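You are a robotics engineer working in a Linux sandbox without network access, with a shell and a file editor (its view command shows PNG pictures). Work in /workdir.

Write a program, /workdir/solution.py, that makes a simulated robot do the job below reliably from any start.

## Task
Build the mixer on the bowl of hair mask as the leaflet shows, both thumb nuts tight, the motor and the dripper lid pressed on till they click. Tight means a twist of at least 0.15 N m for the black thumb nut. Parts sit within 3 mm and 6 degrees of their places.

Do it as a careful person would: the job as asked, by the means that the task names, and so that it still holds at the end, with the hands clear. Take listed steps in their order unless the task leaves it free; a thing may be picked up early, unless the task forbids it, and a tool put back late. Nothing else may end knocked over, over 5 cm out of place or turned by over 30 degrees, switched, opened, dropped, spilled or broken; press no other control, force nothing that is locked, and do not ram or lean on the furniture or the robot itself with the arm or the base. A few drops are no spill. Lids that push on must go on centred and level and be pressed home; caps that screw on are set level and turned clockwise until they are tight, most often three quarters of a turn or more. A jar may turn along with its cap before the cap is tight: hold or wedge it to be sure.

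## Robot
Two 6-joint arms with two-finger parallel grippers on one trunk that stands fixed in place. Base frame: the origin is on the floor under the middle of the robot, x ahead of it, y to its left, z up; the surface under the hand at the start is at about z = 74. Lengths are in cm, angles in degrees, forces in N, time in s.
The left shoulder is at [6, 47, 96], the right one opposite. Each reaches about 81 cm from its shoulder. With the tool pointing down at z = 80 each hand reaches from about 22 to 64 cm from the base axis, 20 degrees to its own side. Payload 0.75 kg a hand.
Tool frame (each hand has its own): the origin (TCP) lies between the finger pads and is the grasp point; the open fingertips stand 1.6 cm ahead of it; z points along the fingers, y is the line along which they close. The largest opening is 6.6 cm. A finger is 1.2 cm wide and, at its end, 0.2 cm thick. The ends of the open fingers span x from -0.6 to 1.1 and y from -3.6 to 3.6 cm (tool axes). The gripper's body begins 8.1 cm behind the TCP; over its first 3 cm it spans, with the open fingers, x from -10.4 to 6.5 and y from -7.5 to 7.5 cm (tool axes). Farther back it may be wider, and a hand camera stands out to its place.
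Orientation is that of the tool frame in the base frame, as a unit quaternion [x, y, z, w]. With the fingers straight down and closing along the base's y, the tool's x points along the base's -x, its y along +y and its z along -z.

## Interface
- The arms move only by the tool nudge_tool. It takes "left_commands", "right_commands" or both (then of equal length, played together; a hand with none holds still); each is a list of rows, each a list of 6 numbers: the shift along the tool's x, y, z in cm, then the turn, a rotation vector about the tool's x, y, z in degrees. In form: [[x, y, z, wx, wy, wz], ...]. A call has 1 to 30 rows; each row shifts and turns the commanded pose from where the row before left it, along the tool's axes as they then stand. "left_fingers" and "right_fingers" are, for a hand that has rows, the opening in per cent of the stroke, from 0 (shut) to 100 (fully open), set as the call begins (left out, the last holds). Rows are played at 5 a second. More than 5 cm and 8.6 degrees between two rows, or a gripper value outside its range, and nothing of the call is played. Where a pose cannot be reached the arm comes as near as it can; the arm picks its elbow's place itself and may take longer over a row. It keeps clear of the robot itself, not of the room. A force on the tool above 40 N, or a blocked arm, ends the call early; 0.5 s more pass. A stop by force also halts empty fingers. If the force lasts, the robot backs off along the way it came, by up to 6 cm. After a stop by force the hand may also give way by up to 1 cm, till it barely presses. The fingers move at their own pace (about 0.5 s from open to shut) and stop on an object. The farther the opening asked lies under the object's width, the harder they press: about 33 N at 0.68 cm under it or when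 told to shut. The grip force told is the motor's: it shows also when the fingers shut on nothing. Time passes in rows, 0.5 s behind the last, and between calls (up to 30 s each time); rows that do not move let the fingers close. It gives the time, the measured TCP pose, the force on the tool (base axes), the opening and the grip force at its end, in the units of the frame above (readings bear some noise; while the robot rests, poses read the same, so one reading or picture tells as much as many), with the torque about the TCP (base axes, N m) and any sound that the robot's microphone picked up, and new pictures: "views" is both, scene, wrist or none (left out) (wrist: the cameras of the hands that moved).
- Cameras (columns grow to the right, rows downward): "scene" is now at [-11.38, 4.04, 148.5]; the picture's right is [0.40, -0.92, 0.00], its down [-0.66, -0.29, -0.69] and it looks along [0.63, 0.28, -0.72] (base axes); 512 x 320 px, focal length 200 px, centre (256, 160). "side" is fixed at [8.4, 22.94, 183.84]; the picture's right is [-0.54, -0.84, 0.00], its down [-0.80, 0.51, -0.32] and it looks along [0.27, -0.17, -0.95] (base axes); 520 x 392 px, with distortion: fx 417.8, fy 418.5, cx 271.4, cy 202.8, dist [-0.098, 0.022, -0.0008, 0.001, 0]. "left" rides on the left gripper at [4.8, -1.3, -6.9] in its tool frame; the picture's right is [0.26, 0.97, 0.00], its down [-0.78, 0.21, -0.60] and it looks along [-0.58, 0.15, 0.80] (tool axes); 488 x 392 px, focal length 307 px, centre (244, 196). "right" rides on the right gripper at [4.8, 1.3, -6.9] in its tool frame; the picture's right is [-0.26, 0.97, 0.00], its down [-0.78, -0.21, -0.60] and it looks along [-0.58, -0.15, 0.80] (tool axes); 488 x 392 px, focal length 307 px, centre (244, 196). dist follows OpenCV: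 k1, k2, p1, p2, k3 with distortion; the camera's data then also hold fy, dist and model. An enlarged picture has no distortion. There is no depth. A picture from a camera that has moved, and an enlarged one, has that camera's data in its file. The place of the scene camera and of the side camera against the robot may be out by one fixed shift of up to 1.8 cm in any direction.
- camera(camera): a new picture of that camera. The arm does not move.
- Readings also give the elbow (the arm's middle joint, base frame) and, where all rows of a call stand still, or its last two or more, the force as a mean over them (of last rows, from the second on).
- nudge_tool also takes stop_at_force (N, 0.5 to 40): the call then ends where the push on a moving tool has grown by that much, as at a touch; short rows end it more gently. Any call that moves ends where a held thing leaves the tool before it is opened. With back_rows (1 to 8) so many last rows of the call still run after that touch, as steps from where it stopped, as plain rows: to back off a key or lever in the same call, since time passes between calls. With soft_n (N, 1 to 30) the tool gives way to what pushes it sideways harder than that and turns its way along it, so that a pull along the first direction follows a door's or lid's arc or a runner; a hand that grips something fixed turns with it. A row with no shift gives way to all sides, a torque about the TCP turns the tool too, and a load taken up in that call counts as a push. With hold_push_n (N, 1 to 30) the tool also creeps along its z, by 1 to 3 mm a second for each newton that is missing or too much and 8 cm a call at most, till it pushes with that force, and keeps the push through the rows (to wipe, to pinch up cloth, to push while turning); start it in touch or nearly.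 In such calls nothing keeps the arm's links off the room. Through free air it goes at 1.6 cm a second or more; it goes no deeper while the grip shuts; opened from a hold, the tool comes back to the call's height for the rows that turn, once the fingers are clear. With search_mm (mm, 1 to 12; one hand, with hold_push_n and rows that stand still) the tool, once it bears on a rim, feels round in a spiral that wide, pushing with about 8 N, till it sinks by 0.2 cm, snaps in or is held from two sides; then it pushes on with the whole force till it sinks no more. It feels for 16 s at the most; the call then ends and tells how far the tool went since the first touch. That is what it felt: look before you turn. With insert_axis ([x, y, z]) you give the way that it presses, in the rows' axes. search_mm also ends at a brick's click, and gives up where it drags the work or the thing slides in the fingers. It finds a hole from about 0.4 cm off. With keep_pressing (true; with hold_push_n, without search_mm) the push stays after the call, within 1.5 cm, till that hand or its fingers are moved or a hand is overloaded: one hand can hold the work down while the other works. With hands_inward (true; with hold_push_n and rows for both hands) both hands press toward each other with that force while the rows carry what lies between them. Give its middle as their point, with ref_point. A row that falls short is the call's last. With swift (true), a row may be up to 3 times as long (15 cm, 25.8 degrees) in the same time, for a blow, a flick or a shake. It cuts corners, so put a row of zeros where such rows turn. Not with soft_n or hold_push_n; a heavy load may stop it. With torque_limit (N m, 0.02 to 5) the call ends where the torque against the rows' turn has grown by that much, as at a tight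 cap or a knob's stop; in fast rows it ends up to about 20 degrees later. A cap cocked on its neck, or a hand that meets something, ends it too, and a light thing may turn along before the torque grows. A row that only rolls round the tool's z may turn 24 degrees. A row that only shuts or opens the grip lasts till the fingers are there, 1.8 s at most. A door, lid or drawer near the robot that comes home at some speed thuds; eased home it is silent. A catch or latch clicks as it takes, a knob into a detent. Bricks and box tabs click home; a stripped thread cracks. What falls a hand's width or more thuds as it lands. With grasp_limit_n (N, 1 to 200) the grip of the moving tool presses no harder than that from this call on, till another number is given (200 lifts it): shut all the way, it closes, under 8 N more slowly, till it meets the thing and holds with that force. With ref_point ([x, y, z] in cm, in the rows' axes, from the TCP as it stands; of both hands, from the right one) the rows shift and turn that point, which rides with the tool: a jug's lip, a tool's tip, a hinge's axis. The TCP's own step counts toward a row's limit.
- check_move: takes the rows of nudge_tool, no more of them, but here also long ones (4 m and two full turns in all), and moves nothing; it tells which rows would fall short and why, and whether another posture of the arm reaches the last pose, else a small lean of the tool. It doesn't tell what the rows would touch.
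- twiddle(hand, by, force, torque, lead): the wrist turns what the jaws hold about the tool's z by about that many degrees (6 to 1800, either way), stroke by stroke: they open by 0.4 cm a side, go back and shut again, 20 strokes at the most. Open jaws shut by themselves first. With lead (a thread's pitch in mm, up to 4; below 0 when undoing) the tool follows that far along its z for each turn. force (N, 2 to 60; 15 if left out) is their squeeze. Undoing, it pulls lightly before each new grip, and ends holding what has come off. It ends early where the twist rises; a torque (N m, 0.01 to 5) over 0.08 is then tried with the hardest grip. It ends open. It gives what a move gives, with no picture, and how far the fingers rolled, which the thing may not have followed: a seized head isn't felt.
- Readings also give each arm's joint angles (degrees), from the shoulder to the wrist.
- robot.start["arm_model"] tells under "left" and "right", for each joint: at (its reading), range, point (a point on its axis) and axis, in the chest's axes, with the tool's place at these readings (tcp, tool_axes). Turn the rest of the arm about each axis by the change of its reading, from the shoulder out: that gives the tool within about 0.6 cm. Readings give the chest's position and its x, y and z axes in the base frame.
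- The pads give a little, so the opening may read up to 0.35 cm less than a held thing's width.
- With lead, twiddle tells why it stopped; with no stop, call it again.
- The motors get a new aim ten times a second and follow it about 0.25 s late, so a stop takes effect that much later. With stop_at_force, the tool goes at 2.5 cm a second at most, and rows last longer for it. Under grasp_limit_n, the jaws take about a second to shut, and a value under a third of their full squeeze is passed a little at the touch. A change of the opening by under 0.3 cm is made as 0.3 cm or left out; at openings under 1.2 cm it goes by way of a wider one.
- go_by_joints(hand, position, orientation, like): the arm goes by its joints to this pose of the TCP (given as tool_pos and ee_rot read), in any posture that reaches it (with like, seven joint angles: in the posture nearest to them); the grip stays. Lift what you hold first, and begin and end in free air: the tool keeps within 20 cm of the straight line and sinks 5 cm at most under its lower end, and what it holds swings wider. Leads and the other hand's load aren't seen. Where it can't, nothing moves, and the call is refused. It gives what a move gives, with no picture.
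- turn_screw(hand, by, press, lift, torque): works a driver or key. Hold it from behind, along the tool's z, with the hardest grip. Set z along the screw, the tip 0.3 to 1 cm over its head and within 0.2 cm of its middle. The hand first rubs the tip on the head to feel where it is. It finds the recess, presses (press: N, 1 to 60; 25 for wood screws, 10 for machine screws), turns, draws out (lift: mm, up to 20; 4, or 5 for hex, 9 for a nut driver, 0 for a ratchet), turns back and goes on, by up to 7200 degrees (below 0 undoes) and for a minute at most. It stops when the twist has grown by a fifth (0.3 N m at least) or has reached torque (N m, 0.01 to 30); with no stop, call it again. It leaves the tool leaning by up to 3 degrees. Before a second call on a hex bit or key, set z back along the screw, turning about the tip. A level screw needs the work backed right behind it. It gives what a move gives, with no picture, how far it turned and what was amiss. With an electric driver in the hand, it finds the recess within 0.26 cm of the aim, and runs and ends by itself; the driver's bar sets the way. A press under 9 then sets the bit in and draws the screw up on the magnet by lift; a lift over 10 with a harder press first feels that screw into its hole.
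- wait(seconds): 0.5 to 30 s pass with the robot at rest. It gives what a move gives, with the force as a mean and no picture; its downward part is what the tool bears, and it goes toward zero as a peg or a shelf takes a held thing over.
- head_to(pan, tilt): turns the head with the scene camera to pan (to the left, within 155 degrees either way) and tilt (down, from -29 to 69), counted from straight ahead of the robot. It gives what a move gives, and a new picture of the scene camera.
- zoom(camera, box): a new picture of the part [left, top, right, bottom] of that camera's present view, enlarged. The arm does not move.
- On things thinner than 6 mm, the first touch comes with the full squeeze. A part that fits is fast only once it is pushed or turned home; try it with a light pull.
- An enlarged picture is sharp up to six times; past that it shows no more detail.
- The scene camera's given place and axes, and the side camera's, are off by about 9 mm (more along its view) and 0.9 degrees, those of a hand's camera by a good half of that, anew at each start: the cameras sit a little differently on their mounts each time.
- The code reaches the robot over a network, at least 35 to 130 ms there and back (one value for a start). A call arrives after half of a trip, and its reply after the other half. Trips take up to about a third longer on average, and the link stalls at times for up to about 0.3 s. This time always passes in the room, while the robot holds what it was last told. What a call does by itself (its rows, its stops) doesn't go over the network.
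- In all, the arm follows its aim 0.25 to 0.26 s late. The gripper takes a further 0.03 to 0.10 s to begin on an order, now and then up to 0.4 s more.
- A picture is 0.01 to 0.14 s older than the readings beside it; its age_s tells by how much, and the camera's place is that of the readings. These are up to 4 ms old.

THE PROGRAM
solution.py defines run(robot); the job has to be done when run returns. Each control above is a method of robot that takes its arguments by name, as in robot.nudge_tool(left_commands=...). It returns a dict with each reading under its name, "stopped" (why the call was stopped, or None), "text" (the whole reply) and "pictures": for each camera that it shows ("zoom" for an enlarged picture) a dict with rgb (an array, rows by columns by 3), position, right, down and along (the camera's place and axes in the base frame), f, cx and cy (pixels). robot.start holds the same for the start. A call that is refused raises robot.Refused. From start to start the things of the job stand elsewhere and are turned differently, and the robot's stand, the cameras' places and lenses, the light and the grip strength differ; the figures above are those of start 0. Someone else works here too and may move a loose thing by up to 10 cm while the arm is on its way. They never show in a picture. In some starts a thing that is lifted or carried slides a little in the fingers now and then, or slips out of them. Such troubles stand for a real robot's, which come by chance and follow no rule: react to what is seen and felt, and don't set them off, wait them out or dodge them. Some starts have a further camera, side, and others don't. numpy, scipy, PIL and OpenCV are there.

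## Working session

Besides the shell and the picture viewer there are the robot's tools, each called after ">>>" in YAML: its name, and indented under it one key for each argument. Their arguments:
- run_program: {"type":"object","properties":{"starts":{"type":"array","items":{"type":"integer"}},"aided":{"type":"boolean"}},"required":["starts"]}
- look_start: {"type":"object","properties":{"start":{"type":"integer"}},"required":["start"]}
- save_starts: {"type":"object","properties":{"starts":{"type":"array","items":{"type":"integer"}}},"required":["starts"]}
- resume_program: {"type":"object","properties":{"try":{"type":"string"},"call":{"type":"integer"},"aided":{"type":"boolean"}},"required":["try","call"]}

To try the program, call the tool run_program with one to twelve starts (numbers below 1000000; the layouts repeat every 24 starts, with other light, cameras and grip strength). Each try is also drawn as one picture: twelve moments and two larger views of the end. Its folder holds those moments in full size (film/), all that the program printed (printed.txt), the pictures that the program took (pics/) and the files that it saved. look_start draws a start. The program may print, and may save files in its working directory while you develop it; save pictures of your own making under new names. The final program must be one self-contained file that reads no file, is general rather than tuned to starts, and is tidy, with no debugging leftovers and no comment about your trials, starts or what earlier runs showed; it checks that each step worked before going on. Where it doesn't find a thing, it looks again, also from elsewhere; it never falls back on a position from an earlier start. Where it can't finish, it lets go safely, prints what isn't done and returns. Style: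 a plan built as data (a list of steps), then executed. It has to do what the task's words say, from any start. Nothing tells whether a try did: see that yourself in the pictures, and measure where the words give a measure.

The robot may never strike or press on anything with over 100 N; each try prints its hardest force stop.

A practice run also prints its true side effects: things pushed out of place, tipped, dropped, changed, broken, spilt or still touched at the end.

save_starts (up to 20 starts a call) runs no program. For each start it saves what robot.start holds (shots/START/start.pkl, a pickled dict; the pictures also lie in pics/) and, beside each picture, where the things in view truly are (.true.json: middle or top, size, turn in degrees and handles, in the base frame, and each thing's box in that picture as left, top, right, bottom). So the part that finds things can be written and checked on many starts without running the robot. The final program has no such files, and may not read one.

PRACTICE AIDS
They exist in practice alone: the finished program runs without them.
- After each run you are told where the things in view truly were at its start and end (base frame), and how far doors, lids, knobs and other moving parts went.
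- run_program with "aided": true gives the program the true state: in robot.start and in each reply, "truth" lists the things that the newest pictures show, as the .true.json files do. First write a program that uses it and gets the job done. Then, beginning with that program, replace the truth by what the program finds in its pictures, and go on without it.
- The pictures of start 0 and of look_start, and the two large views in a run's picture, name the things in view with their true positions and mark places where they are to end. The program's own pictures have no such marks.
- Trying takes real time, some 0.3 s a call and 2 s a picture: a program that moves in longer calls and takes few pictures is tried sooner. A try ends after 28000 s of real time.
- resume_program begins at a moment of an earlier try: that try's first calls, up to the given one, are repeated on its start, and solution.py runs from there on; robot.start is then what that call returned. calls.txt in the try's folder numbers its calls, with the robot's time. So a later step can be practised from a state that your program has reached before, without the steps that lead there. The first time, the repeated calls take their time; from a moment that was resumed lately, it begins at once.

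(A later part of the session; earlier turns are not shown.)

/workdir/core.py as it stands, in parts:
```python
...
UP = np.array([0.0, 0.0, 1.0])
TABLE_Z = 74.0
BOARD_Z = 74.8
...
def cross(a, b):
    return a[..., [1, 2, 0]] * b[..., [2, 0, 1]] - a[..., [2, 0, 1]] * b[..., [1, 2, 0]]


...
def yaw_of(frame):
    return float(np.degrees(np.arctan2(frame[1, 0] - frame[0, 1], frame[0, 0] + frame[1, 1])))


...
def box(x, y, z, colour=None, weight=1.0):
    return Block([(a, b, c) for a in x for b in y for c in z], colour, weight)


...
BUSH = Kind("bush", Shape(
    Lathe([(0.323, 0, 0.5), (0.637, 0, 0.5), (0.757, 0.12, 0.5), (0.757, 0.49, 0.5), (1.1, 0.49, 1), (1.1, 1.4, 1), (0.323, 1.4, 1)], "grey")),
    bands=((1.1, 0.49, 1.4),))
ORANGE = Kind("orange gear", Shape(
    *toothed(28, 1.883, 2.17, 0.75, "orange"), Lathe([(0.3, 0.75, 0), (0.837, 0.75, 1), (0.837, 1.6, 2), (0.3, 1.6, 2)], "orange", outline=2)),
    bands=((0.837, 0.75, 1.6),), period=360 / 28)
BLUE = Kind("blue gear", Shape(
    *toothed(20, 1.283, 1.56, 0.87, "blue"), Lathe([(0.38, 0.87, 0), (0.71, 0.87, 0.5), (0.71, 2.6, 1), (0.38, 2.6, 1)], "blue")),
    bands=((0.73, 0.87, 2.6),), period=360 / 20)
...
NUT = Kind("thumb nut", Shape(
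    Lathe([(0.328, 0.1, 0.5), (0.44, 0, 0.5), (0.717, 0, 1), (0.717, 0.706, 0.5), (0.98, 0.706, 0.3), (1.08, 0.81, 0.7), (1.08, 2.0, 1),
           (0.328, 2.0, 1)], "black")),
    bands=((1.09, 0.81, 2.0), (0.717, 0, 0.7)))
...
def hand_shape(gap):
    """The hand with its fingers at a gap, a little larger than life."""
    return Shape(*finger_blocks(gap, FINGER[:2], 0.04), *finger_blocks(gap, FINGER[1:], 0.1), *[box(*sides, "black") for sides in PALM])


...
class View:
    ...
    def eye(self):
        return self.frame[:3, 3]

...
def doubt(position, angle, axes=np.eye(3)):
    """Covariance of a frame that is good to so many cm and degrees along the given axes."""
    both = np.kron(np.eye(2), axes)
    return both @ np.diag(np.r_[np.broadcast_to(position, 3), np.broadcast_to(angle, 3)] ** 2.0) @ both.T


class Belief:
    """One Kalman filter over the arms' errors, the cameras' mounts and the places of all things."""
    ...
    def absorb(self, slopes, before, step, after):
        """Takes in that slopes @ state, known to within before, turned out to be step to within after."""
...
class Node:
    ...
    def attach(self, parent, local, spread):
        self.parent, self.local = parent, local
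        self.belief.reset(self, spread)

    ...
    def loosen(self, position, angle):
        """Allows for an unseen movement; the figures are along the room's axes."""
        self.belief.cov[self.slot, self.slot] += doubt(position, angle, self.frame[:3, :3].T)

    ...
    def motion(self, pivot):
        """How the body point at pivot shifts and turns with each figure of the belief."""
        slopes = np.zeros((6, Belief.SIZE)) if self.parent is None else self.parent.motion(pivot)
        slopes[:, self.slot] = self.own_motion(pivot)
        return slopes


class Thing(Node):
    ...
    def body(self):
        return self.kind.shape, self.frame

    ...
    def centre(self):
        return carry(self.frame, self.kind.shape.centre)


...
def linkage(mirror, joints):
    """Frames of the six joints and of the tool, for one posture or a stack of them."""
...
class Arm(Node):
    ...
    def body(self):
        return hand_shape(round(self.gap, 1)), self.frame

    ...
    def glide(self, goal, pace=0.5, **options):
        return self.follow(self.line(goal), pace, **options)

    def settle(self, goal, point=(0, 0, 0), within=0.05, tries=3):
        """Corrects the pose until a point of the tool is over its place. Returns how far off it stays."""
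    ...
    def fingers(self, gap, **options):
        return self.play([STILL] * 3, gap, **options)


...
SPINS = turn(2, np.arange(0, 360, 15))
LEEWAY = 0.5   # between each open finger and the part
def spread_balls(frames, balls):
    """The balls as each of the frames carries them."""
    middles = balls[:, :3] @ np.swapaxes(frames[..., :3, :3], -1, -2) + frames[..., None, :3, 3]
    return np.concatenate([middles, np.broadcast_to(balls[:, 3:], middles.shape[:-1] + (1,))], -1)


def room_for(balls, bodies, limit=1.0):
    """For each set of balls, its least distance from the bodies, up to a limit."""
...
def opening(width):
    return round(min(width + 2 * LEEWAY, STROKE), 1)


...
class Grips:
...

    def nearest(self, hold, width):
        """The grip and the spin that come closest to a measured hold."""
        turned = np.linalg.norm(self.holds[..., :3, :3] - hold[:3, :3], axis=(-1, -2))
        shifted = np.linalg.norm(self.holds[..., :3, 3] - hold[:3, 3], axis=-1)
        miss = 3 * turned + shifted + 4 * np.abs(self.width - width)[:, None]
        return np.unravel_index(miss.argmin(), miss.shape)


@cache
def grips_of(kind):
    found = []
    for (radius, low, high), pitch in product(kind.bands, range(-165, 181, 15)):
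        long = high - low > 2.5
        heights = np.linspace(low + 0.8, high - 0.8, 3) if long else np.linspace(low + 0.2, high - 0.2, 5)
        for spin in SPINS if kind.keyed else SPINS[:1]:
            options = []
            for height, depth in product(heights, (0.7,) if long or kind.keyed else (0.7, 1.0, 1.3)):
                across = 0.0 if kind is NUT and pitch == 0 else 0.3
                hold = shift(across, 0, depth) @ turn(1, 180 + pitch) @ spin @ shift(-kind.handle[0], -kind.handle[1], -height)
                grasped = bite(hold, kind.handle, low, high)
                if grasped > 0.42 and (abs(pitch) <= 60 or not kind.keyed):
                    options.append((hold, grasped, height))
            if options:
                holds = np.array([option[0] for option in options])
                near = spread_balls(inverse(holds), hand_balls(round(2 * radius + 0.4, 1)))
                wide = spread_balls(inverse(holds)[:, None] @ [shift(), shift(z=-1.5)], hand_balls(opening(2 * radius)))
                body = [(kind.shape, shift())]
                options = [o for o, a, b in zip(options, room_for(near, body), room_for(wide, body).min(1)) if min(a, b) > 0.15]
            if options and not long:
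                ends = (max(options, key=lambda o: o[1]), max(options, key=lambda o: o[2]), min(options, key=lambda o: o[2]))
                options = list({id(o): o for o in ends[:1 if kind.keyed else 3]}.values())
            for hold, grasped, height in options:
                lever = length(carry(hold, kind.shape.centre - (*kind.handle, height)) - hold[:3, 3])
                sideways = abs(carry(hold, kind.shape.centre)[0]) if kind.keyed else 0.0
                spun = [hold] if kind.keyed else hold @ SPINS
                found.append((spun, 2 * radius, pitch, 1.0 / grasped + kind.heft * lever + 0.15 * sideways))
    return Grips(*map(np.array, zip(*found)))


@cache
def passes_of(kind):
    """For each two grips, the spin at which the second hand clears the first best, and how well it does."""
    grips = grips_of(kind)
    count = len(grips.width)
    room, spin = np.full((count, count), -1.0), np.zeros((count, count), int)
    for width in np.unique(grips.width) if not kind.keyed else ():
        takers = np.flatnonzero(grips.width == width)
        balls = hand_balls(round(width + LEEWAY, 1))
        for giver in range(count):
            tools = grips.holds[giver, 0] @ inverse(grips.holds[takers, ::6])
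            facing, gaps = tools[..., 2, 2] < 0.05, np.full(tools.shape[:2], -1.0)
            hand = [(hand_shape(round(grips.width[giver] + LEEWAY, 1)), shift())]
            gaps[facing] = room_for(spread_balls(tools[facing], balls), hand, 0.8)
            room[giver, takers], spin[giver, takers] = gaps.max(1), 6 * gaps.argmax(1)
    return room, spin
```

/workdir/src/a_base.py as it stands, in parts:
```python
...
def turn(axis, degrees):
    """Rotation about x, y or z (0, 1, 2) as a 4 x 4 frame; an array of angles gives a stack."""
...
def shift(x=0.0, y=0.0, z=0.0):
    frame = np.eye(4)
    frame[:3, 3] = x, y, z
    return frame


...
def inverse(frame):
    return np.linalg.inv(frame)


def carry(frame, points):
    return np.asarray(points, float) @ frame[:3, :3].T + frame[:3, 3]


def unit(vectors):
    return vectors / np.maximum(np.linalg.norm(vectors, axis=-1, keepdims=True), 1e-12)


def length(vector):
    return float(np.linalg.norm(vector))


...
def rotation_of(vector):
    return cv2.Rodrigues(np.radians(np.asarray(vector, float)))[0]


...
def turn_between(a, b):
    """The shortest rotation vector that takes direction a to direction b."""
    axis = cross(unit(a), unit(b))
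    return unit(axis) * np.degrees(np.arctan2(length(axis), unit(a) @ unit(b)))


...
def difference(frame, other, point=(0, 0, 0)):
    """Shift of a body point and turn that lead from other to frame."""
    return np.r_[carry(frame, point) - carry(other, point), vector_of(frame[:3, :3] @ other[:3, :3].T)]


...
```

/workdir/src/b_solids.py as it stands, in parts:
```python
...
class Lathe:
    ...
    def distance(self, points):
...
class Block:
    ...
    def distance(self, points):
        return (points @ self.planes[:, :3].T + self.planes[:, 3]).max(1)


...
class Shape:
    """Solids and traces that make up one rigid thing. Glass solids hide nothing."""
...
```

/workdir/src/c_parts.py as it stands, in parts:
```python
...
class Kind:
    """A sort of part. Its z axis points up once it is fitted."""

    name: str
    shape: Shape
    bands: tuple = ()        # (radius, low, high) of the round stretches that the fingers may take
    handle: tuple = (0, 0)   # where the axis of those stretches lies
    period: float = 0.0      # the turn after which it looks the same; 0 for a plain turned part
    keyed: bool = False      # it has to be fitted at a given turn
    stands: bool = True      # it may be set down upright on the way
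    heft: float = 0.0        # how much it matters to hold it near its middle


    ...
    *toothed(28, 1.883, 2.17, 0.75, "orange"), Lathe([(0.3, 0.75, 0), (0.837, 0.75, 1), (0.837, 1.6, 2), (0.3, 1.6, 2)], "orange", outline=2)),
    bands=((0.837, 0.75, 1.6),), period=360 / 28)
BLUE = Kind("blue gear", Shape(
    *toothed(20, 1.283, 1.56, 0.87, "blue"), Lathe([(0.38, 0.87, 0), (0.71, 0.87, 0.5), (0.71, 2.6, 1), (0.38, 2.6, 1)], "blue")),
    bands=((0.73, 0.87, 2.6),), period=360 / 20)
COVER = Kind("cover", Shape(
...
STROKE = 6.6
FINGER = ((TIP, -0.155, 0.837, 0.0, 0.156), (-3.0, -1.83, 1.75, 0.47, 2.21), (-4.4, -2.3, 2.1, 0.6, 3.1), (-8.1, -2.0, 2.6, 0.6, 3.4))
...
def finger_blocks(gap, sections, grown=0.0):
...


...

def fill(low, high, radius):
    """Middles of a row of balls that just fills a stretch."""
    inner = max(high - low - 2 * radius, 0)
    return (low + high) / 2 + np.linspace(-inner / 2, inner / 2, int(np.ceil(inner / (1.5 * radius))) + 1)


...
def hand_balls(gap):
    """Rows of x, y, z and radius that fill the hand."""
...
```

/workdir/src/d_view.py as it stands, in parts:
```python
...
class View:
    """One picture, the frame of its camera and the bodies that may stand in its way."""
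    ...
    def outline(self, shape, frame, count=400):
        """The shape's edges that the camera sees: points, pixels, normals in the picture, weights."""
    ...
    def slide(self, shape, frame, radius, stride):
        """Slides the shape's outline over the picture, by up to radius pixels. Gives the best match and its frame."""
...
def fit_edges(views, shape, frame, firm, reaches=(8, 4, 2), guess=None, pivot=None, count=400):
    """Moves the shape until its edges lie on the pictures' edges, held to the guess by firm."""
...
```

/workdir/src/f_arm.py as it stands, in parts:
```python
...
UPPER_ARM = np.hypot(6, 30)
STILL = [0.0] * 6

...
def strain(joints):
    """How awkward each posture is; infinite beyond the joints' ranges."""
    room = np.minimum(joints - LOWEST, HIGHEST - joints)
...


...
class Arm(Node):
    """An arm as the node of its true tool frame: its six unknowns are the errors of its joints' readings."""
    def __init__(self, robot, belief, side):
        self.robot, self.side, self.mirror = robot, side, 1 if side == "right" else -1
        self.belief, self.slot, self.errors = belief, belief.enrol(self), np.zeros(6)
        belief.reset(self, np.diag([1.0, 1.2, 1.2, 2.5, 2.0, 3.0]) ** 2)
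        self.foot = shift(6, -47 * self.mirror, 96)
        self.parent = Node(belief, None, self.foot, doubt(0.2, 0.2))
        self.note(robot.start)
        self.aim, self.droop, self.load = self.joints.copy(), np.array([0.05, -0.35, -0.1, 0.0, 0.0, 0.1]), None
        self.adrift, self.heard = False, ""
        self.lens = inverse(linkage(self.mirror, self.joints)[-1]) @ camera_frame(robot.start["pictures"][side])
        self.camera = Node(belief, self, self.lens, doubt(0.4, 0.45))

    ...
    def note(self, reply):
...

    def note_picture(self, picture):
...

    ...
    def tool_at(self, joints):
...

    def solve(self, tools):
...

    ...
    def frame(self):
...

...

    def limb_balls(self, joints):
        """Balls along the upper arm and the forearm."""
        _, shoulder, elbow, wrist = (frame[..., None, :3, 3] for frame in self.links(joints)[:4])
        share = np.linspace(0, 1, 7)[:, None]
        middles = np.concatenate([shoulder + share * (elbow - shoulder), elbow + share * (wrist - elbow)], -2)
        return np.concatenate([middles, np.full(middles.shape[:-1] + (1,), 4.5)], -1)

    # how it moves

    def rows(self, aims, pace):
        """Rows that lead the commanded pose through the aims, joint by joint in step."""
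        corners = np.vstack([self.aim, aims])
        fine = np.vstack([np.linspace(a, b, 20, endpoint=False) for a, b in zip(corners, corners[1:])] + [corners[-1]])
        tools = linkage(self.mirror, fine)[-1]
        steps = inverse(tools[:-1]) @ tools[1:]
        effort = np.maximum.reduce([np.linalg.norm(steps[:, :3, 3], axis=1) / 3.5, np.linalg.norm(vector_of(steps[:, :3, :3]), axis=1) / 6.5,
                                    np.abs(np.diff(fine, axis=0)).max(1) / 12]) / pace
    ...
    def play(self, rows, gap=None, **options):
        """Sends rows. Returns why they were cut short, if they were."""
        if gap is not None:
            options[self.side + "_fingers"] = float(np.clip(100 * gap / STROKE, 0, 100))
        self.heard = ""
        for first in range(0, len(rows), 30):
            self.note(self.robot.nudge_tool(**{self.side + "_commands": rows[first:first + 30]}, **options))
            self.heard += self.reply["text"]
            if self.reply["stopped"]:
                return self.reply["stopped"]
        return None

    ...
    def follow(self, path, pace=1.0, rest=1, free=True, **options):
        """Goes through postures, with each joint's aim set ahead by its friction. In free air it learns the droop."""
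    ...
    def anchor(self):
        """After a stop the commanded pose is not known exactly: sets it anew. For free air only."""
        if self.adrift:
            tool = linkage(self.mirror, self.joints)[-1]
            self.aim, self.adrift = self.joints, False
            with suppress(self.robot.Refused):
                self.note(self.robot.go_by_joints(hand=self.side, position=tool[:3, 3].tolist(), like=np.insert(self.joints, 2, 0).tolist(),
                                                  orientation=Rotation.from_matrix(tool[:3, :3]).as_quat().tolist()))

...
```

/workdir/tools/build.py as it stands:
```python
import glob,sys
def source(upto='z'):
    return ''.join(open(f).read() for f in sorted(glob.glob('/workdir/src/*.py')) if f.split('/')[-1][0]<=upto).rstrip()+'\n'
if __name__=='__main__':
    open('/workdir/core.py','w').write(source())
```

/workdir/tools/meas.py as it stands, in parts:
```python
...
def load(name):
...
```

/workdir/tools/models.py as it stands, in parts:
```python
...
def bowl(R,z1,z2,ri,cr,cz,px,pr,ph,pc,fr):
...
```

```bash
cd /workdir; python3 - <<'E'
import re
p='src/c_parts.py'; s=open(p).read()
s=s.replace('bands=((0.837, 0.75, 1.6),), period=360 / 28)','bands=((0.837, 0.75, 1.6), (2.15, 0, 0.75)), period=360 / 28)')
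s=s.replace('bands=((0.73, 0.87, 2.6),), period=360 / 20)','bands=((0.73, 0.87, 2.6), (1.55, 0, 0.87)), period=360 / 20)')
s=s.replace('''def fill(low''','''@cache
def fingertips(gap):
    """The front parts of the fingers, with only the edges that are really there."""
    blocks = finger_blocks(gap, FINGER[:2])
    for block in blocks:
        real = block.ends[:, :, 2].max(1) > 0
        block.ends, block.faces = block.ends[real], block.faces[real]
    return Shape(*blocks)


def fill(low''')
open(p,'w').write(s)
p='src/f_arm.py'; s=open(p).read()
s=s.replace('self.adrift, self.heard = False, ""','self.adrift, self.heard, self.mate = True, "", None')
s=s.replace('''            self.note(self.robot.nudge_tool(**{self.side + "_commands": rows[first:first + 30]}, **options))
''','''            self.call("nudge_tool", **{self.side + "_commands": rows[first:first + 30]}, **options)
''')
s=s.replace('''    # how it moves
''','''    def raised(self, joints, height):
        """The posture with the tool so much higher, drawn in as far as the reach asks."""
        tool = shift(z=height) @ self.tool_at(joints)
        wrist = carry(tool, (0, 0, -20)) - self.foot[:3, 3]
        spare = np.sqrt(max(REACH ** 2 - wrist[2] ** 2, 1)) / length(wrist[:2])
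        return self.solve(shift(*wrist[:2] * min(spare - 1, 0)) @ tool) if height else joints

    # how it moves

    def call(self, control, **arguments):
        reply = getattr(self.robot, control)(**arguments)
        self.note(reply)
        self.mate.note(reply)
        return reply
''')
s=s.replace('''self.note(self.robot.go_by_joints(hand=self.side, position=tool[:3, 3].tolist(), like=np.insert(self.joints, 2, 0).tolist(),
                                                  orientation=Rotation.from_matrix(tool[:3, :3]).as_quat().tolist()))''','''self.call("go_by_joints", hand=self.side, position=tool[:3, 3].tolist(), like=np.insert(self.joints, 2, 0).tolist(),
                          orientation=Rotation.from_matrix(tool[:3, :3]).as_quat().tolist())''')
s=s.replace('STILL = [0.0] * 6','REACH = 58.0   # from the shoulder to the wrist, with the elbow not quite straight\nSTILL = [0.0] * 6')
open(p,'w').write(s)
E
cat > src/h_bench.py <<'E'
# ---------------------------------------------------------------- the bench: what stands where, and looking at it

PICTURE = np.array([488.0, 392.0])
WRIST_FOCUS = 306.6
TABLE = (Shape(box((20, 130), (-120, 130), (60, TABLE_Z))), shift())


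class Mishap(Exception):
    """A step went wrong in a way that another try may mend."""


@cache
def filling_of(kind):
    """Balls that fill a part, for keeping it clear of things while it is carried."""
    shape, size = kind.shape, max(kind.shape.radius / 6, 0.5)
    grid = np.array(list(product(*[fill(c - h, c + h, 0.7 * size) for c, h in zip(shape.centre, shape.half)])))
    inside = grid[shape.distance(grid) < 0.5 * size]
    return np.c_[inside, np.full(len(inside), 0.7 * size)]


class Bench:
    def __init__(self, robot):
        self.robot, self.belief = robot, Belief()
        self.left, self.right = self.arms = [Arm(robot, self.belief, side) for side in ("left", "right")]
        self.left.mate, self.right.mate = self.right, self.left
        self.things, self.fixtures = [], []

    def bodies(self, *without):
        """Everything that a hand must keep clear of, but for what the hands carry."""
        return [t.body for t in self.things if t not in without and t.parent not in self.arms] + self.fixtures + [TABLE]

    # looking

    def snap(self, arm, things=(), most=5.0):
        """A picture from the hand's camera, enlarged so far that the things still fit in."""
        middle, half = PICTURE / 2, PICTURE / 2
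        if things:
            pixels = []
            for thing in things:
                local = carry(inverse(arm.camera.frame) @ thing.frame, thing.kind.shape.hull)
                unsure = self.unsureness(arm, thing)[1]
                margin = 6 + 2.5 * np.sqrt(np.trace(unsure[:3, :3]) / 2) * WRIST_FOCUS / max(local[:, 2].min(), 4)
                flat = local[:, :2] / np.maximum(local[:, 2:], 1) * WRIST_FOCUS + PICTURE / 2
                pixels += [flat.min(0) - margin, flat.max(0) + margin]
            low, high = np.clip([np.min(pixels, 0), np.max(pixels, 0)], 0, PICTURE)
            half = PICTURE / 2 * np.clip(((high - low) / PICTURE).max(), 1 / most, 1)
            middle = np.clip((low + high) / 2, half, PICTURE - half)
        picture = arm.call("zoom", camera=arm.side, box=np.r_[middle - half, middle + half].tolist())["pictures"]["zoom"]
        arm.note_picture(picture)
        return View(picture, arm.camera.frame)

    def unsureness(self, arm, node, pivot=None):
        """How a node moves against the hand's camera with the belief's figures, and the covariance of that."""
        pivot = node.centre if pivot is None else pivot
        slopes = node.motion(pivot) - arm.camera.motion(pivot)
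        ray = pivot - arm.camera.frame[:3, 3]
        jitter = doubt((0.015, 0.015, 0.005 * length(ray)), 0.15, rotation_of(turn_between(UP, ray)))
        return slopes, slopes @ self.belief.cov @ slopes.T + jitter

    def match(self, view, kind, frame, unsure):
        """The best fit of a part's edges within its uncertainty."""
        shape, firm = kind.shape, np.linalg.inv(unsure)
        axis, scale = frame[:3, 2], view.scale(carry(frame, shape.centre))
        sideways = np.sqrt(np.linalg.eigvalsh(view.frame[:3, :2].T @ unsure[:3, :3] @ view.frame[:3, :2])[-1])
        spin = np.sqrt(axis @ unsure[3:, 3:] @ axis)
        lean = np.sqrt(max(np.trace(unsure[3:, 3:]) - spin ** 2, 0) / 2)
        pace = min(kind.period / 3, 40 / shape.half[0]) if kind.period else 360
        count = int(min(2.5 * spin, kind.period / 2) / pace + 0.4)
        starts = [frame @ turn(2, k * pace) for k in range(-count, count + 1)]
        if 2.5 * sideways * scale > 8:
            stride = 2 if sideways * scale < 30 else 4
            starts = [found for _, found in sorted((view.slide(shape, start, 3 * sideways * scale, stride) for start in starts),
                                                   key=lambda slid: -slid[0])[:3]] + [frame]
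        loose = scale * (min(sideways, 0.1) + np.radians(lean) * shape.radius + 0.01 * np.sqrt(np.trace(unsure[:3, :3])) * shape.radius)
        reaches = (20, 14, 8, 5, 3, 2) if loose > 10 else (12, 8, 4, 2) if loose > 4 else (7, 4, 2)
        fits = [fit_edges([view], shape, start, firm, reaches, frame) for start in starts]
        away = [difference(fit.frame, frame, shape.centre) for fit in fits]
        return max(zip(fits, away), key=lambda pair: pair[0].score - 0.004 * pair[1] @ firm @ pair[1])[0]

    def measure(self, arm, view, thing):
        """Finds a thing in a picture and takes that into the belief. Gives None where too little of it can be seen."""
        view.frame = arm.camera.frame
        view.screens = [a.body for a in self.arms] + [t.body for t in self.things if t is not thing] + self.fixtures
        if view.outline(*thing.body)[3].sum() < 12:
            return None
        slopes, unsure = self.unsureness(arm, thing)
        fit = self.match(view, thing.kind, thing.frame, unsure)
        step = difference(fit.frame, thing.frame, thing.kind.shape.centre)
        found = fit.score > thing.kind.least and step @ np.linalg.solve(unsure, step) < 60
        if found:
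            self.belief.absorb(slopes, unsure, step, fit.spread)
        return found

    def measure_fingers(self, arm, view):
        """The fingers in a picture tell how the camera sits on the hand."""
        shape, view.frame, view.screens = fingertips(round(arm.gap, 2)), arm.camera.frame, []
        slopes, unsure = self.unsureness(arm, arm, carry(arm.frame, shape.centre))
        fit = self.match(view, Kind("fingers", shape), arm.frame, unsure)
        if fit.score > 0.35:
            self.belief.absorb(slopes, unsure, difference(fit.frame, arm.frame, shape.centre), fit.spread)

    def look(self, arm, *things, also=()):
        """One picture of the things. Tells for each of them whether it was found."""
        view = self.snap(arm, things)
        return [self.measure(arm, view, thing) for thing in (*things, *also)][:len(things)]

    # moving about

    def clearance(self, arm, postures, gap=None, limit=3.0, without=()):
        """For each posture, how far the arm, its hand and its load stay from everything."""
        balls = hand_balls(round(max(arm.gap, gap or 0), 1))
        if arm.load:
            balls = np.vstack([balls, spread_balls(arm.load.local, filling_of(arm.load.kind))])
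        balls = np.concatenate([spread_balls(arm.tool_at(postures), balls), arm.limb_balls(postures)], -2)
        others = [arm.mate.body] + ([arm.mate.load.body] if arm.mate.load else [])
        limbs = arm.mate.limb_balls(arm.mate.joints)
        apart = np.linalg.norm(balls[..., -20:, None, :3] - limbs[:, :3], axis=-1).min((-1, -2)) - 9
        return np.minimum(room_for(balls, self.bodies(*without) + others, limit), apart)

    def route(self, arm, goal, gap=None):
        """Postures to pass on the way to a goal posture, and by how much that way falls short of a safe distance."""
        options = []
        for first, last in sorted(product((0, 6, 12, 20, 28), repeat=2), key=sum):
            corners = np.array([arm.joints, arm.raised(arm.joints, first), arm.raised(goal, last), goal])
            if np.isfinite(strain(corners[1:3][[first > 0, last > 0]])).all():
                counts = [int(np.abs(b - a) @ (0.5, 0.5, 0.4, 0.15, 0.2, 0.08)) + 1 for a, b in zip(corners, corners[1:])]
                way = np.vstack([np.linspace(a, b, n, endpoint=False) for a, b, n in zip(corners, corners[1:], counts)] + [goal])
                room, tips = self.clearance(arm, way, gap), arm.tool_at(way)[:, :3, 3]
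                ends = [room[k] + 0.25 * np.linalg.norm(tips - tips[k], axis=1) - 0.2 for k in (0, -1)]
                options.append(((np.minimum(np.minimum(*ends), 2.5) - room).max(), corners[1:]))
                if options[-1][0] <= 0:
                    break
        short, corners = min(options, key=lambda option: option[0])
        return corners, short

    def travel(self, arm, goal, gap=None, pace=0.8):
        """Takes the arm to a posture by a free way."""
        arm.anchor()
        corners, short = self.route(arm, goal, gap)
        if short > 1.5:
            raise Mishap(f"no free way for the {arm.side} arm")
        if arm.follow(corners, pace, 2, gap=gap):
            raise Mishap(f"the {arm.side} arm was stopped on its way")

    def vantages(self, arm, point, distance):
        """Postures from which the hand's camera sees a point well, the easiest first."""
        tools = np.array([turn(2, heading) @ turn(1, 180 + tilt) @ turn(2, roll - heading) for tilt in (0, 15, 30, 45, 60)
                          for heading in range(0, 360, 45 if tilt else 360) for roll in range(0, 360, 30)])
        sight = carry(arm.lens, distance * unit(np.array([0, -0.25, 1])))
        tools[:, :3, 3] = point - tools[:, :3, :3] @ sight
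        postures = arm.solve(tools)
        cost = strain(postures) + 4 * (1 + unit(point - (tools @ arm.lens)[:, :3, 3])[:, 2]) ** 2
        order = np.argsort(cost)[:min(np.isfinite(cost).sum(), 120)]
        return postures[order][self.clearance(arm, postures[order], STROKE, 4.0) > 3.5]

    def calibrate(self, arm, things):
        """Looks at things that stand flat from postures far apart, and so learns the errors of the arm and its camera."""
        taken, gaps = [], (6.6, 5.0, 3.6, 6.6, 4.3, 5.8, 6.6, 3.0)
        before = self.belief.cov.copy()
        for gap, thing in zip(gaps, things * len(gaps)):
            options = self.vantages(arm, thing.centre, 14 + 1.2 * thing.kind.shape.radius)
            if len(options):
                apart = np.min([np.linalg.norm((options - joints) * (1, 1, 1, 1, 1, 0.5), axis=1) for joints, *_ in taken] or [np.zeros(1)], 0)
                self.travel(arm, options[apart.argmax()], gap)
                view = self.snap(arm)
                taken.append((arm.joints, arm.gap, view))
                self.take_in(arm, view, things)
        self.belief.cov = before
        for arm.joints, arm.gap, view in taken:
            self.take_in(arm, view, things)

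    def take_in(self, arm, view, things):
        self.measure_fingers(arm, view)
        for thing in things:
            self.measure(arm, view, thing)
        view.tensors.clear()
        view.maps.clear()


E
sed -i 's|    heft: float = 0.0        # how much it matters to hold it near its middle|&\n    least: float = 0.33      # the share of its edges that must be found in a picture|' src/c_parts.py
python3 tools/build.py; python3 -c "import core"
```

```text
(no output)
```

```bash
cd /workdir; python3 - <<'E'
p='src/h_bench.py'; s=open(p).read()
s=s.replace('''        apart = np.linalg.norm(balls[..., -20:, None, :3] - limbs[:, :3], axis=-1).min((-1, -2)) - 9
''','''        large = balls[..., balls.reshape(-1, balls.shape[-2], 4)[0, :, 3] > 2, None, :]
        apart = (np.linalg.norm(large[..., :3] - limbs[:, :3], axis=-1) - large[..., 3] - limbs[:, 3]).min((-1, -2))
''')
open(p,'w').write(s)
p='src/g_grips.py'; s=open(p).read()
a=s.index('@cache\ndef passes_of')
s=s[:a]+'''def room_to_pass(grips, hold, width, stride):
    """For each grip and every so many of its spins, how well a second hand clears the one that has the part."""
    tools = hold @ inverse(grips.holds[:, ::stride])
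    room, hand = np.zeros(tools.shape[:2]), [(hand_shape(round(width + LEEWAY, 1)), shift())]
    for other in np.unique(grips.width):
        facing = (tools[..., 2, 2] < 0.05) & (grips.width == other)[:, None]
        room[facing] = room_for(spread_balls(tools[facing], hand_balls(round(other + LEEWAY, 1))), hand, 0.8)
    return room


def pinch_cost(room, least=0.1):
    return np.where(room > least, 0.3 / np.maximum(room, least), np.inf)


@cache
def passes_of(kind):
    """The cost of passing a part from each grip to each other grip."""
    grips = grips_of(kind)
    if kind.keyed:
        return np.full((len(grips.width),) * 2, np.inf)
    return np.array([pinch_cost(room_to_pass(grips, holds[0], width, 6).max(1), 0.2) for holds, width in zip(grips.holds, grips.width)])


'''
a=s.index('\n    def nearest'); b=s.index('\n\n@cache\ndef grips_of')
s=s[:a]+s[b:]
open(p,'w').write(s)
E
cat > src/i_ways.py <<'E'
# ---------------------------------------------------------------- ways to bring a part to its seat

BACK = 3.5          # how far the open hand stands back from a part before and after it holds it
LIFT = 3.0
PASS_COST = 5.0
STAGE_COST = 6.0


def reach_costs(bench, arm, thing, holds, widths, frame, rise):
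    """What it costs to take or leave a part at a frame with each of the holds; infinite where it can't be done."""
    tools = frame @ inverse(holds)
    postures = arm.solve(np.array([tools, shift(z=rise) @ tools, tools @ shift(z=-BACK)]))
    cost = np.where(np.abs(postures - postures[0]).max((0, -1)) < 40, strain(postures).max(0), np.inf)
    bodies = bench.bodies(thing)
    for width in np.unique(widths):
        open_hand, places = hand_balls(opening(width)), np.argwhere(np.isfinite(cost) & (widths == width)[:, None])
        for first in range(0, len(places), 150):
            some = tuple(places[first:first + 150].T)
            room = room_for(spread_balls(tools[some], open_hand), bodies)
            for moved in (tools[some] @ shift(z=-BACK / 2), tools[some] @ shift(z=-BACK), shift(z=rise / 2) @ tools[some]):
                free = room > 0.1
                room[free] = np.minimum(room[free], room_for(spread_balls(moved[free], open_hand), bodies))
            cost[some] += pinch_cost(room)
    return cost


def cheapest(costs):
    return np.unravel_index(np.argmin(costs), np.shape(costs))


def free_spots(bench, thing, count=4):
    """Level places within both arms' reach where a part can stand upright for a while."""
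    shape, spots = thing.kind.shape, []
    known = np.vstack([carry(frame, body.hull)[:, :2] for body, frame in bench.boards + [bench.bowl.body]])
    planes = ConvexHull(known).equations
    foot = np.c_[shape.hull[:, :2] * (1 + 0.6 / shape.half[0]), np.zeros(len(shape.hull))][::1 + len(shape.hull) // 60]
    others = [body for body in bench.bodies(thing) if body is not TABLE and not any(body is board for board in bench.boards)]
    for x, y, yaw in product(np.arange(24, 58, 1.5), np.arange(-20, 21, 1.5), range(0, 360, 45) if thing.kind.keyed else (0,)):
        far = max(length(arm.foot[:2, 3] - (x, y)) for arm in bench.arms)
        frame = shift(x, y, BOARD_Z - 0.1) @ turn(2, yaw) @ shift(*-shape.centre[:2])
        rim = carry(frame, foot)
        if far < 68 and (planes @ (x, y, 1)).max() < -0.5 * shape.half[0]:
            on = [board.distance(carry(inverse(place), rim)) < 0 for board, place in bench.boards]
            if any(part.all() for part in on) or not np.any(on):
                frame[2, 3] = BOARD_Z if np.any(on) else TABLE_Z
                room = room_for(spread_balls(frame, filling_of(thing.kind)), others, 4.0)
                if room > 1.0:
                    spots.append((far - 1.5 * room, frame))
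    chosen = []
    for _, frame in sorted(spots, key=lambda spot: spot[0]):
        if all(length(difference(frame, other) * (1, 1, 1, 0, 0, 0.04)) > 4 for other in chosen):
            chosen.append(frame)
    return chosen[:count]


class Ways:
    """For each arm and grip, the cost of the rest of a part's way: straight to its seat, by the other hand, or by a stop on the bench."""

    def __init__(self, bench, thing, step):
        self.bench, self.thing, self.step, self.grips = bench, thing, step, grips_of(thing.kind)
        self.rest = {arm: self.seat_costs(arm, self.grips.holds, self.grips.width).min((0, 2)) for arm in bench.arms}
        self.spots = None

    def costs_at(self, arm, frame, holds=None):
        widths = self.grips.width if holds is None else np.array([arm.width])
        return reach_costs(self.bench, arm, self.thing, self.grips.holds if holds is None else holds, widths, frame, LIFT)

    def seat_costs(self, arm, holds, widths):
        base, slant = self.bench.fitted[self.step.base].frame, np.degrees(np.arccos(np.clip(-holds[:, :1, 2, 2], -1, 1)))
        usable = slant[:, 0] < self.step.slant
        costs = np.full((len(self.step.seats),) + holds.shape[:2], np.inf)
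        for cost, seat in zip(costs, self.step.seats):
            if usable.any():
                cost[usable] = reach_costs(self.bench, arm, self.thing, holds[usable], widths[usable], base @ seat, self.step.entry + 2)
        return costs + 2 * (slant / max(self.step.slant, 30)) ** 2

    def widen(self):
        """Takes in the ways that need more than one grip."""
        if self.spots is None:
            arms, passes = self.bench.arms, passes_of(self.thing.kind)
            frames = free_spots(self.bench, self.thing) if self.thing.kind.stands else []
            stops = [{arm: self.costs_at(arm, frame).min(1) for arm in arms} for frame in frames]
            for _ in range(3):
                onward = [STAGE_COST + min((stop[arm] + self.grips.cost + self.rest[arm]).min() for arm in arms) for stop in stops]
                for arm in arms:
                    passed = PASS_COST + (passes + self.grips.cost + self.rest[arm.mate]).min(1)
                    self.rest[arm] = np.min([self.rest[arm], passed, *[stop[arm] + rest for stop, rest in zip(stops, onward)]], 0)
            self.spots = list(zip(frames, onward))

    def first_grip(self):
        """The arm, the hold and the width with which to take the part from where it is."""
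        taking = [self.costs_at(arm, self.thing.frame) + self.grips.cost[:, None] for arm in self.bench.arms]
        for _ in range(2):
            costs = np.array([cost + self.rest[arm][:, None] for cost, arm in zip(taking, self.bench.arms)])
            if costs.min() > PASS_COST + 3:
                self.widen()
        if np.isinf(costs.min()):
            raise Mishap(f"no way to take the {self.thing.kind.name}")
        side, grip, spin = cheapest(costs)
        return self.bench.arms[side], self.grips.holds[grip, spin], self.grips.width[grip]

    def next_move(self, arm):
        """What the arm that holds the part does next: ("fit", seat), ("stage", frame) or ("pass", holds and widths)."""
        spins = SPINS[:1] if self.thing.kind.keyed else SPINS
        holds = (self.thing.local @ spins)[None]
        costs = self.seat_costs(arm, holds, np.array([arm.width]))[:, 0]
        seat, spin = cheapest(costs)
        moves = [(costs.min(), "fit", self.step.seats[seat] @ spins[spin].T)]
        if costs.min() > PASS_COST + 3:
            self.widen()
            for frame, onward in self.spots:
                costs = self.costs_at(arm, frame, holds)[0]
                moves.append((costs.min() + onward, "stage", frame @ spins[costs.argmin()].T))
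            if not self.thing.kind.keyed:
                costs = pinch_cost(room_to_pass(self.grips, self.thing.local, arm.width, 2))
                costs += (self.grips.cost + self.rest[arm.mate])[:, None]
                best = [np.unravel_index(k, costs.shape) for k in np.argsort(costs, None)[:8] if np.isfinite(costs.flat[k])]
                moves.append((costs.min() + PASS_COST, "pass", [(self.grips.holds[k, 2 * s], self.grips.width[k]) for k, s in best]))
        cost, *move = min(moves, key=lambda option: option[0])
        if np.isinf(cost):
            raise Mishap(f"no way to bring the {self.thing.kind.name} to its place")
        return move


E
cat > src/j_hands.py <<'E'
# ---------------------------------------------------------------- taking, passing and setting down

PARKED = {"left": (20, -15, 85, 0, 100, 0), "right": (5, -15, 85, 0, 100, 0)}
MEETING_POINTS = ((32, -6, 102), (36, -12, 100), (28, 0, 106), (36, -4, 110))


class Lost(Mishap):
    """A thing is not where it was thought to be."""


def park(bench, arm):
    goal = np.array(PARKED[arm.side], float) * (arm.mirror, 1, 1, 1, 1, 1)
    goal[5] = np.clip(arm.joints[5], -90, 90)
    if np.abs(arm.joints - goal)[:3].max() > 5:
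        bench.travel(arm, goal)


def unspun(thing, like):
    """The thing's frame, turned about its own axis to lie like another frame, unless its turn matters."""
    return thing.frame if thing.kind.keyed else thing.frame @ turn(2, yaw_of(inverse(thing.frame) @ like))


def close_on(bench, arm, thing, width):
    """Shuts the fingers on a thing, which rides with the hand from then on."""
    arm.fingers(0)
    if not width - 0.55 < arm.gap < width + 0.3:
        arm.fingers(opening(width))
        arm.glide(arm.frame @ shift(z=-BACK))
        thing.loosen(0.5, 8)
        raise Mishap(f"the fingers did not get the {thing.kind.name}")
    local = inverse(arm.frame) @ thing.frame
    handle = carry(local, (*thing.kind.handle, 0))
    between = handle + local[:3, 2] * ((0.3, 0, 0.7) - handle) @ local[:3, 2] if False else handle + local[:3, 2] * (((0.3, 0, 0.7) - handle) @ local[:3, 2])
    local = shift(0, -between[1]) @ local
    thing.attach(arm, local, np.zeros((6, 6)))
    arm.load, arm.width, arm.grasp = thing, width, arm.gap
    shake_up(arm, 0.12, 3.0)


def shake_up(arm, position, angle):
    """Allows for the held thing having moved between the pads, where it can slide and swivel but not leave their plane."""
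    back = inverse(arm.load.local)
    axes, pad = back[:3, :3], carry(back, (0.3, 0, 0.7))
    lever = np.block([[np.eye(3), np.radians(cross(np.eye(3), -pad)).T], [np.zeros((3, 3)), np.eye(3)]])
    spread = doubt(position * np.array([1, 0.4, 1]), angle * np.array([0.6, 1, 0.6]), axes)
    arm.belief.cov[arm.load.slot, arm.load.slot] += lever @ spread @ lever.T


def check_load(bench, arm):
    """Makes sure that the hand still has its part, and finds how it lies there."""
    thing = arm.load
    for position, angle in ((0.06, 1.5), (0.5, 12)):
        if abs(arm.gap - arm.grasp) < 0.5 or arm.gap > 0.25:
            shake_up(arm, position, angle)
            if bench.look(arm, thing)[0]:
                return
    if arm.gap < 0.25:
        let_go(bench, arm, STROKE)
        raise Lost(thing)
    raise Mishap(f"the {thing.kind.name} can't be made out in the hand")


def let_go(bench, arm, gap=None, parent=None):
    """Opens the fingers; the thing stays where it is."""
    thing, frame = arm.load, arm.load.frame
    arm.fingers(opening(arm.width) if gap is None else gap)
    arm.load = None
    thing.attach(parent, frame if parent is None else inverse(parent.frame) @ frame, doubt(0.15, 3.0))


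def inspect(bench, arm, thing, distance=17.0):
    """Looks at a thing and at its neighbours from above."""
    options = bench.vantages(arm, thing.centre, distance + thing.kind.shape.radius)
    near = [t for t in bench.things if t is not thing and length(t.centre - thing.centre) < t.kind.shape.radius + 7]
    for joints in options[::9][:3]:
        bench.travel(arm, joints, STROKE)
        view = bench.snap(arm, [thing], 2.0)
        if bench.measure(arm, view, thing):
            for other in near:
                bench.measure(arm, view, other)
            return
    raise Lost(thing)


def pick(bench, arm, thing, hold, width):
    planned = thing.frame

    def goal(back=0.0):
        return unspun(thing, planned) @ inverse(hold) @ shift(z=-back)

    bench.travel(arm, arm.solve(goal(BACK)), opening(width))
    thing.loosen((0.1, 0.1, 0.02), 0.5)
    if not bench.look(arm, thing)[0]:
        raise Lost(thing)
    if bench.clearance(arm, arm.solve(goal()[None]), without=[thing])[0] < 0:
        raise Mishap(f"the {thing.kind.name} lies otherwise than it seemed")
    arm.glide(goal(1.8))
    arm.settle(goal(1.5), within=0.08)
    arm.glide(goal(), 0.3, free=False)
    close_on(bench, arm, thing, width)
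    arm.glide(shift(z=LIFT) @ arm.frame, 0.4, free=False)
    check_load(bench, arm)


def stage(bench, arm, frame):
    """Sets the held part down."""
    thing = arm.load
    bench.travel(arm, arm.solve(shift(z=LIFT) @ frame @ inverse(thing.local)))
    check_load(bench, arm)
    tool = frame @ inverse(thing.local)
    arm.settle(shift(z=0.7) @ tool, within=0.1)
    arm.glide(shift(z=-0.15) @ tool, 0.2, free=False)
    let_go(bench, arm)
    thing.attach(None, frame, doubt((0.3, 0.3, 0.05), (1.0, 1.0, 5.0)))
    arm.glide(arm.frame @ shift(z=-BACK), free=False)


def meeting(bench, giver, options):
    """Postures in which the two hands can meet, for the first of the taker's holds that allows it."""
    taker, thing = giver.mate, giver.load
    turns = np.array([turn(2, heading) @ turn(1, 180 - tilt) @ turn(2, roll) for tilt in (15, 40, 65, 90, 115)
                      for heading in giver.mirror * np.arange(30, 151, 30) for roll in range(0, 360, 30)])
    tools = np.concatenate([shift(*(point - carry(frame @ thing.local, thing.kind.shape.centre))) @ frame[None]
                            for point in MEETING_POINTS for frame in turns])
    for hold, width in options:
        others = tools @ thing.local @ inverse(hold)
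        mine, theirs = giver.solve(np.array([tools, tools @ shift(z=-5)])), taker.solve(np.array([others, others @ shift(z=-5)]))
        facing = np.maximum(0.5 - taker.mirror * others[:, 1, 2], 0) + np.maximum(0.5 - giver.mirror * tools[:, 1, 2], 0)
        cost = strain(mine).max(0) + strain(theirs).max(0) + 3 * facing
        cost += (np.abs(mine[0] - mine[1]).max(1) / 25) ** 2 + (np.abs(theirs[0] - theirs[1]).max(1) / 25) ** 2
        for k in np.argsort(cost)[:30]:
            balls = np.vstack([spread_balls(tools[k], hand_balls(STROKE)), spread_balls(others[k] @ shift(z=-5), hand_balls(STROKE))])
            if cost[k] < 4 and room_for(balls, bench.bodies(), 3.0) > 2.5:
                return mine[0, k], hold, width
    raise Mishap(f"the hands find no way to pass the {thing.kind.name}")


def hand_over(bench, giver, options):
    taker, thing = giver.mate, giver.load
    joints, hold, width = meeting(bench, giver, options)
    bench.travel(giver, joints)
    planned = thing.frame

    def goal(back=0.0):
        return unspun(thing, planned) @ inverse(hold) @ shift(z=-back)

    bench.travel(taker, taker.solve(goal(5)), min(width + LEEWAY + 0.2, STROKE))
    check_load(bench, giver)
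    for back in (2.5, 1.2):
        bench.look(taker, thing)
        taker.glide(goal(back))
    taker.settle(goal(1.2), within=0.06)
    taker.glide(goal(), 0.3, free=False)
    close_on(bench, taker, thing, width)
    giver.load = None
    giver.fingers(min(giver.width + LEEWAY + 0.2, STROKE))
    giver.glide(giver.frame @ shift(z=-5), 0.3, free=False)
    check_load(bench, taker)
    park(bench, giver)


E
python3 - <<'E'
p='/workdir/src/j_hands.py'; s=open(p).read()
s=s.replace("handle + local[:3, 2] * ((0.3, 0, 0.7) - handle) @ local[:3, 2] if False else ","")
open(p,'w').write(s)
E
python3 tools/build.py; python3 - <<'E'
import sys,time; sys.path.insert(0,'/workdir')
from core import *
for k in (ORANGE,BLUE,NUT,BUSH):
    t=time.time(); g=grips_of(k); p=passes_of(k); print(k.name,len(g.width),[(round(w,1),sorted(set(g.pitch[g.width==w].tolist()))) for w in np.unique(g.width)],np.isfinite(p).sum(),time.time()-t)
for m,q in ((-1,PARKED['left']),(1,PARKED['right'])): print(linkage(m,np.array(q,float)*(m,1,1,1,1,1))[-1].round(2))
print(linkage(-1,np.array([51.8,15.6,72.2,0,93,51.]))[-1].round(2))
E
```

```text
orange gear 52 [(np.float64(1.7), [-15, 0, 15]), (np.float64(4.3), [-165, -150, -135, -120, -105, -90, -75, -60, -45, -30, -15, 0, 15, 30, 45, 60, 75, 90, 105, 120, 135, 150, 165, 180])] 1112 0.5472657680511475
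blue gear 83 [(np.float64(1.5), [-105, -90, -75, -60, -45, -30, -15, 0, 15, 30, 45, 60, 75, 90, 105]), (np.float64(3.1), [-165, -150, -135, -120, -105, -90, -75, -60, -45, -30, -15, 0, 15, 30, 45, 60, 75, 90, 105, 120, 135, 150, 165, 180])] 2946 1.035954475402832
thumb nut 67 [(np.float64(1.4), [180]), (np.float64(2.2), [-165, -150, -135, -120, -105, -90, -75, -60, -45, -30, -15, 0, 15, 30, 45, 60, 75, 90, 105, 120, 135, 150, 165, 180])] 1177 0.8298830986022949
bush 50 [(np.float64(2.2), [-165, -150, -135, -120, -105, -90, -75, -60, -45, -30, -15, 0, 15, 30, 45, 60, 75, 90, 105, 120, 135, 150, 165, 180])] 605 0.43123579025268555
[[-9.300e-01 -3.400e-01  1.600e-01  3.390e+01]
 [-3.400e-01  9.400e-01  6.000e-02  5.716e+01]
 [-1.700e-01  0.000e+00 -9.800e-01  1.171e+02]
 [ 0.000e+00  0.000e+00  0.000e+00  1.000e+00]]
[[-9.800e-01 -9.000e-02  1.700e-01  3.558e+01]
 [-9.000e-02  1.000e+00  2.000e-02 -4.441e+01]
 [-1.700e-01  0.000e+00 -9.800e-01  1.171e+02]
 [ 0.000e+00  0.000e+00  0.000e+00  1.000e+00]]
[[-1.0000e+00  1.0000e-02 -1.0000e-02  3.2930e+01]
 [ 1.0000e-02  1.0000e+00  1.0000e-02  1.2780e+01]
 [ 1.0000e-02  1.0000e-02 -1.0000e+00  1.0443e+02]
 [ 0.0000e+00  0.0000e+00  0.0000e+00  1.0000e+00]]
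```

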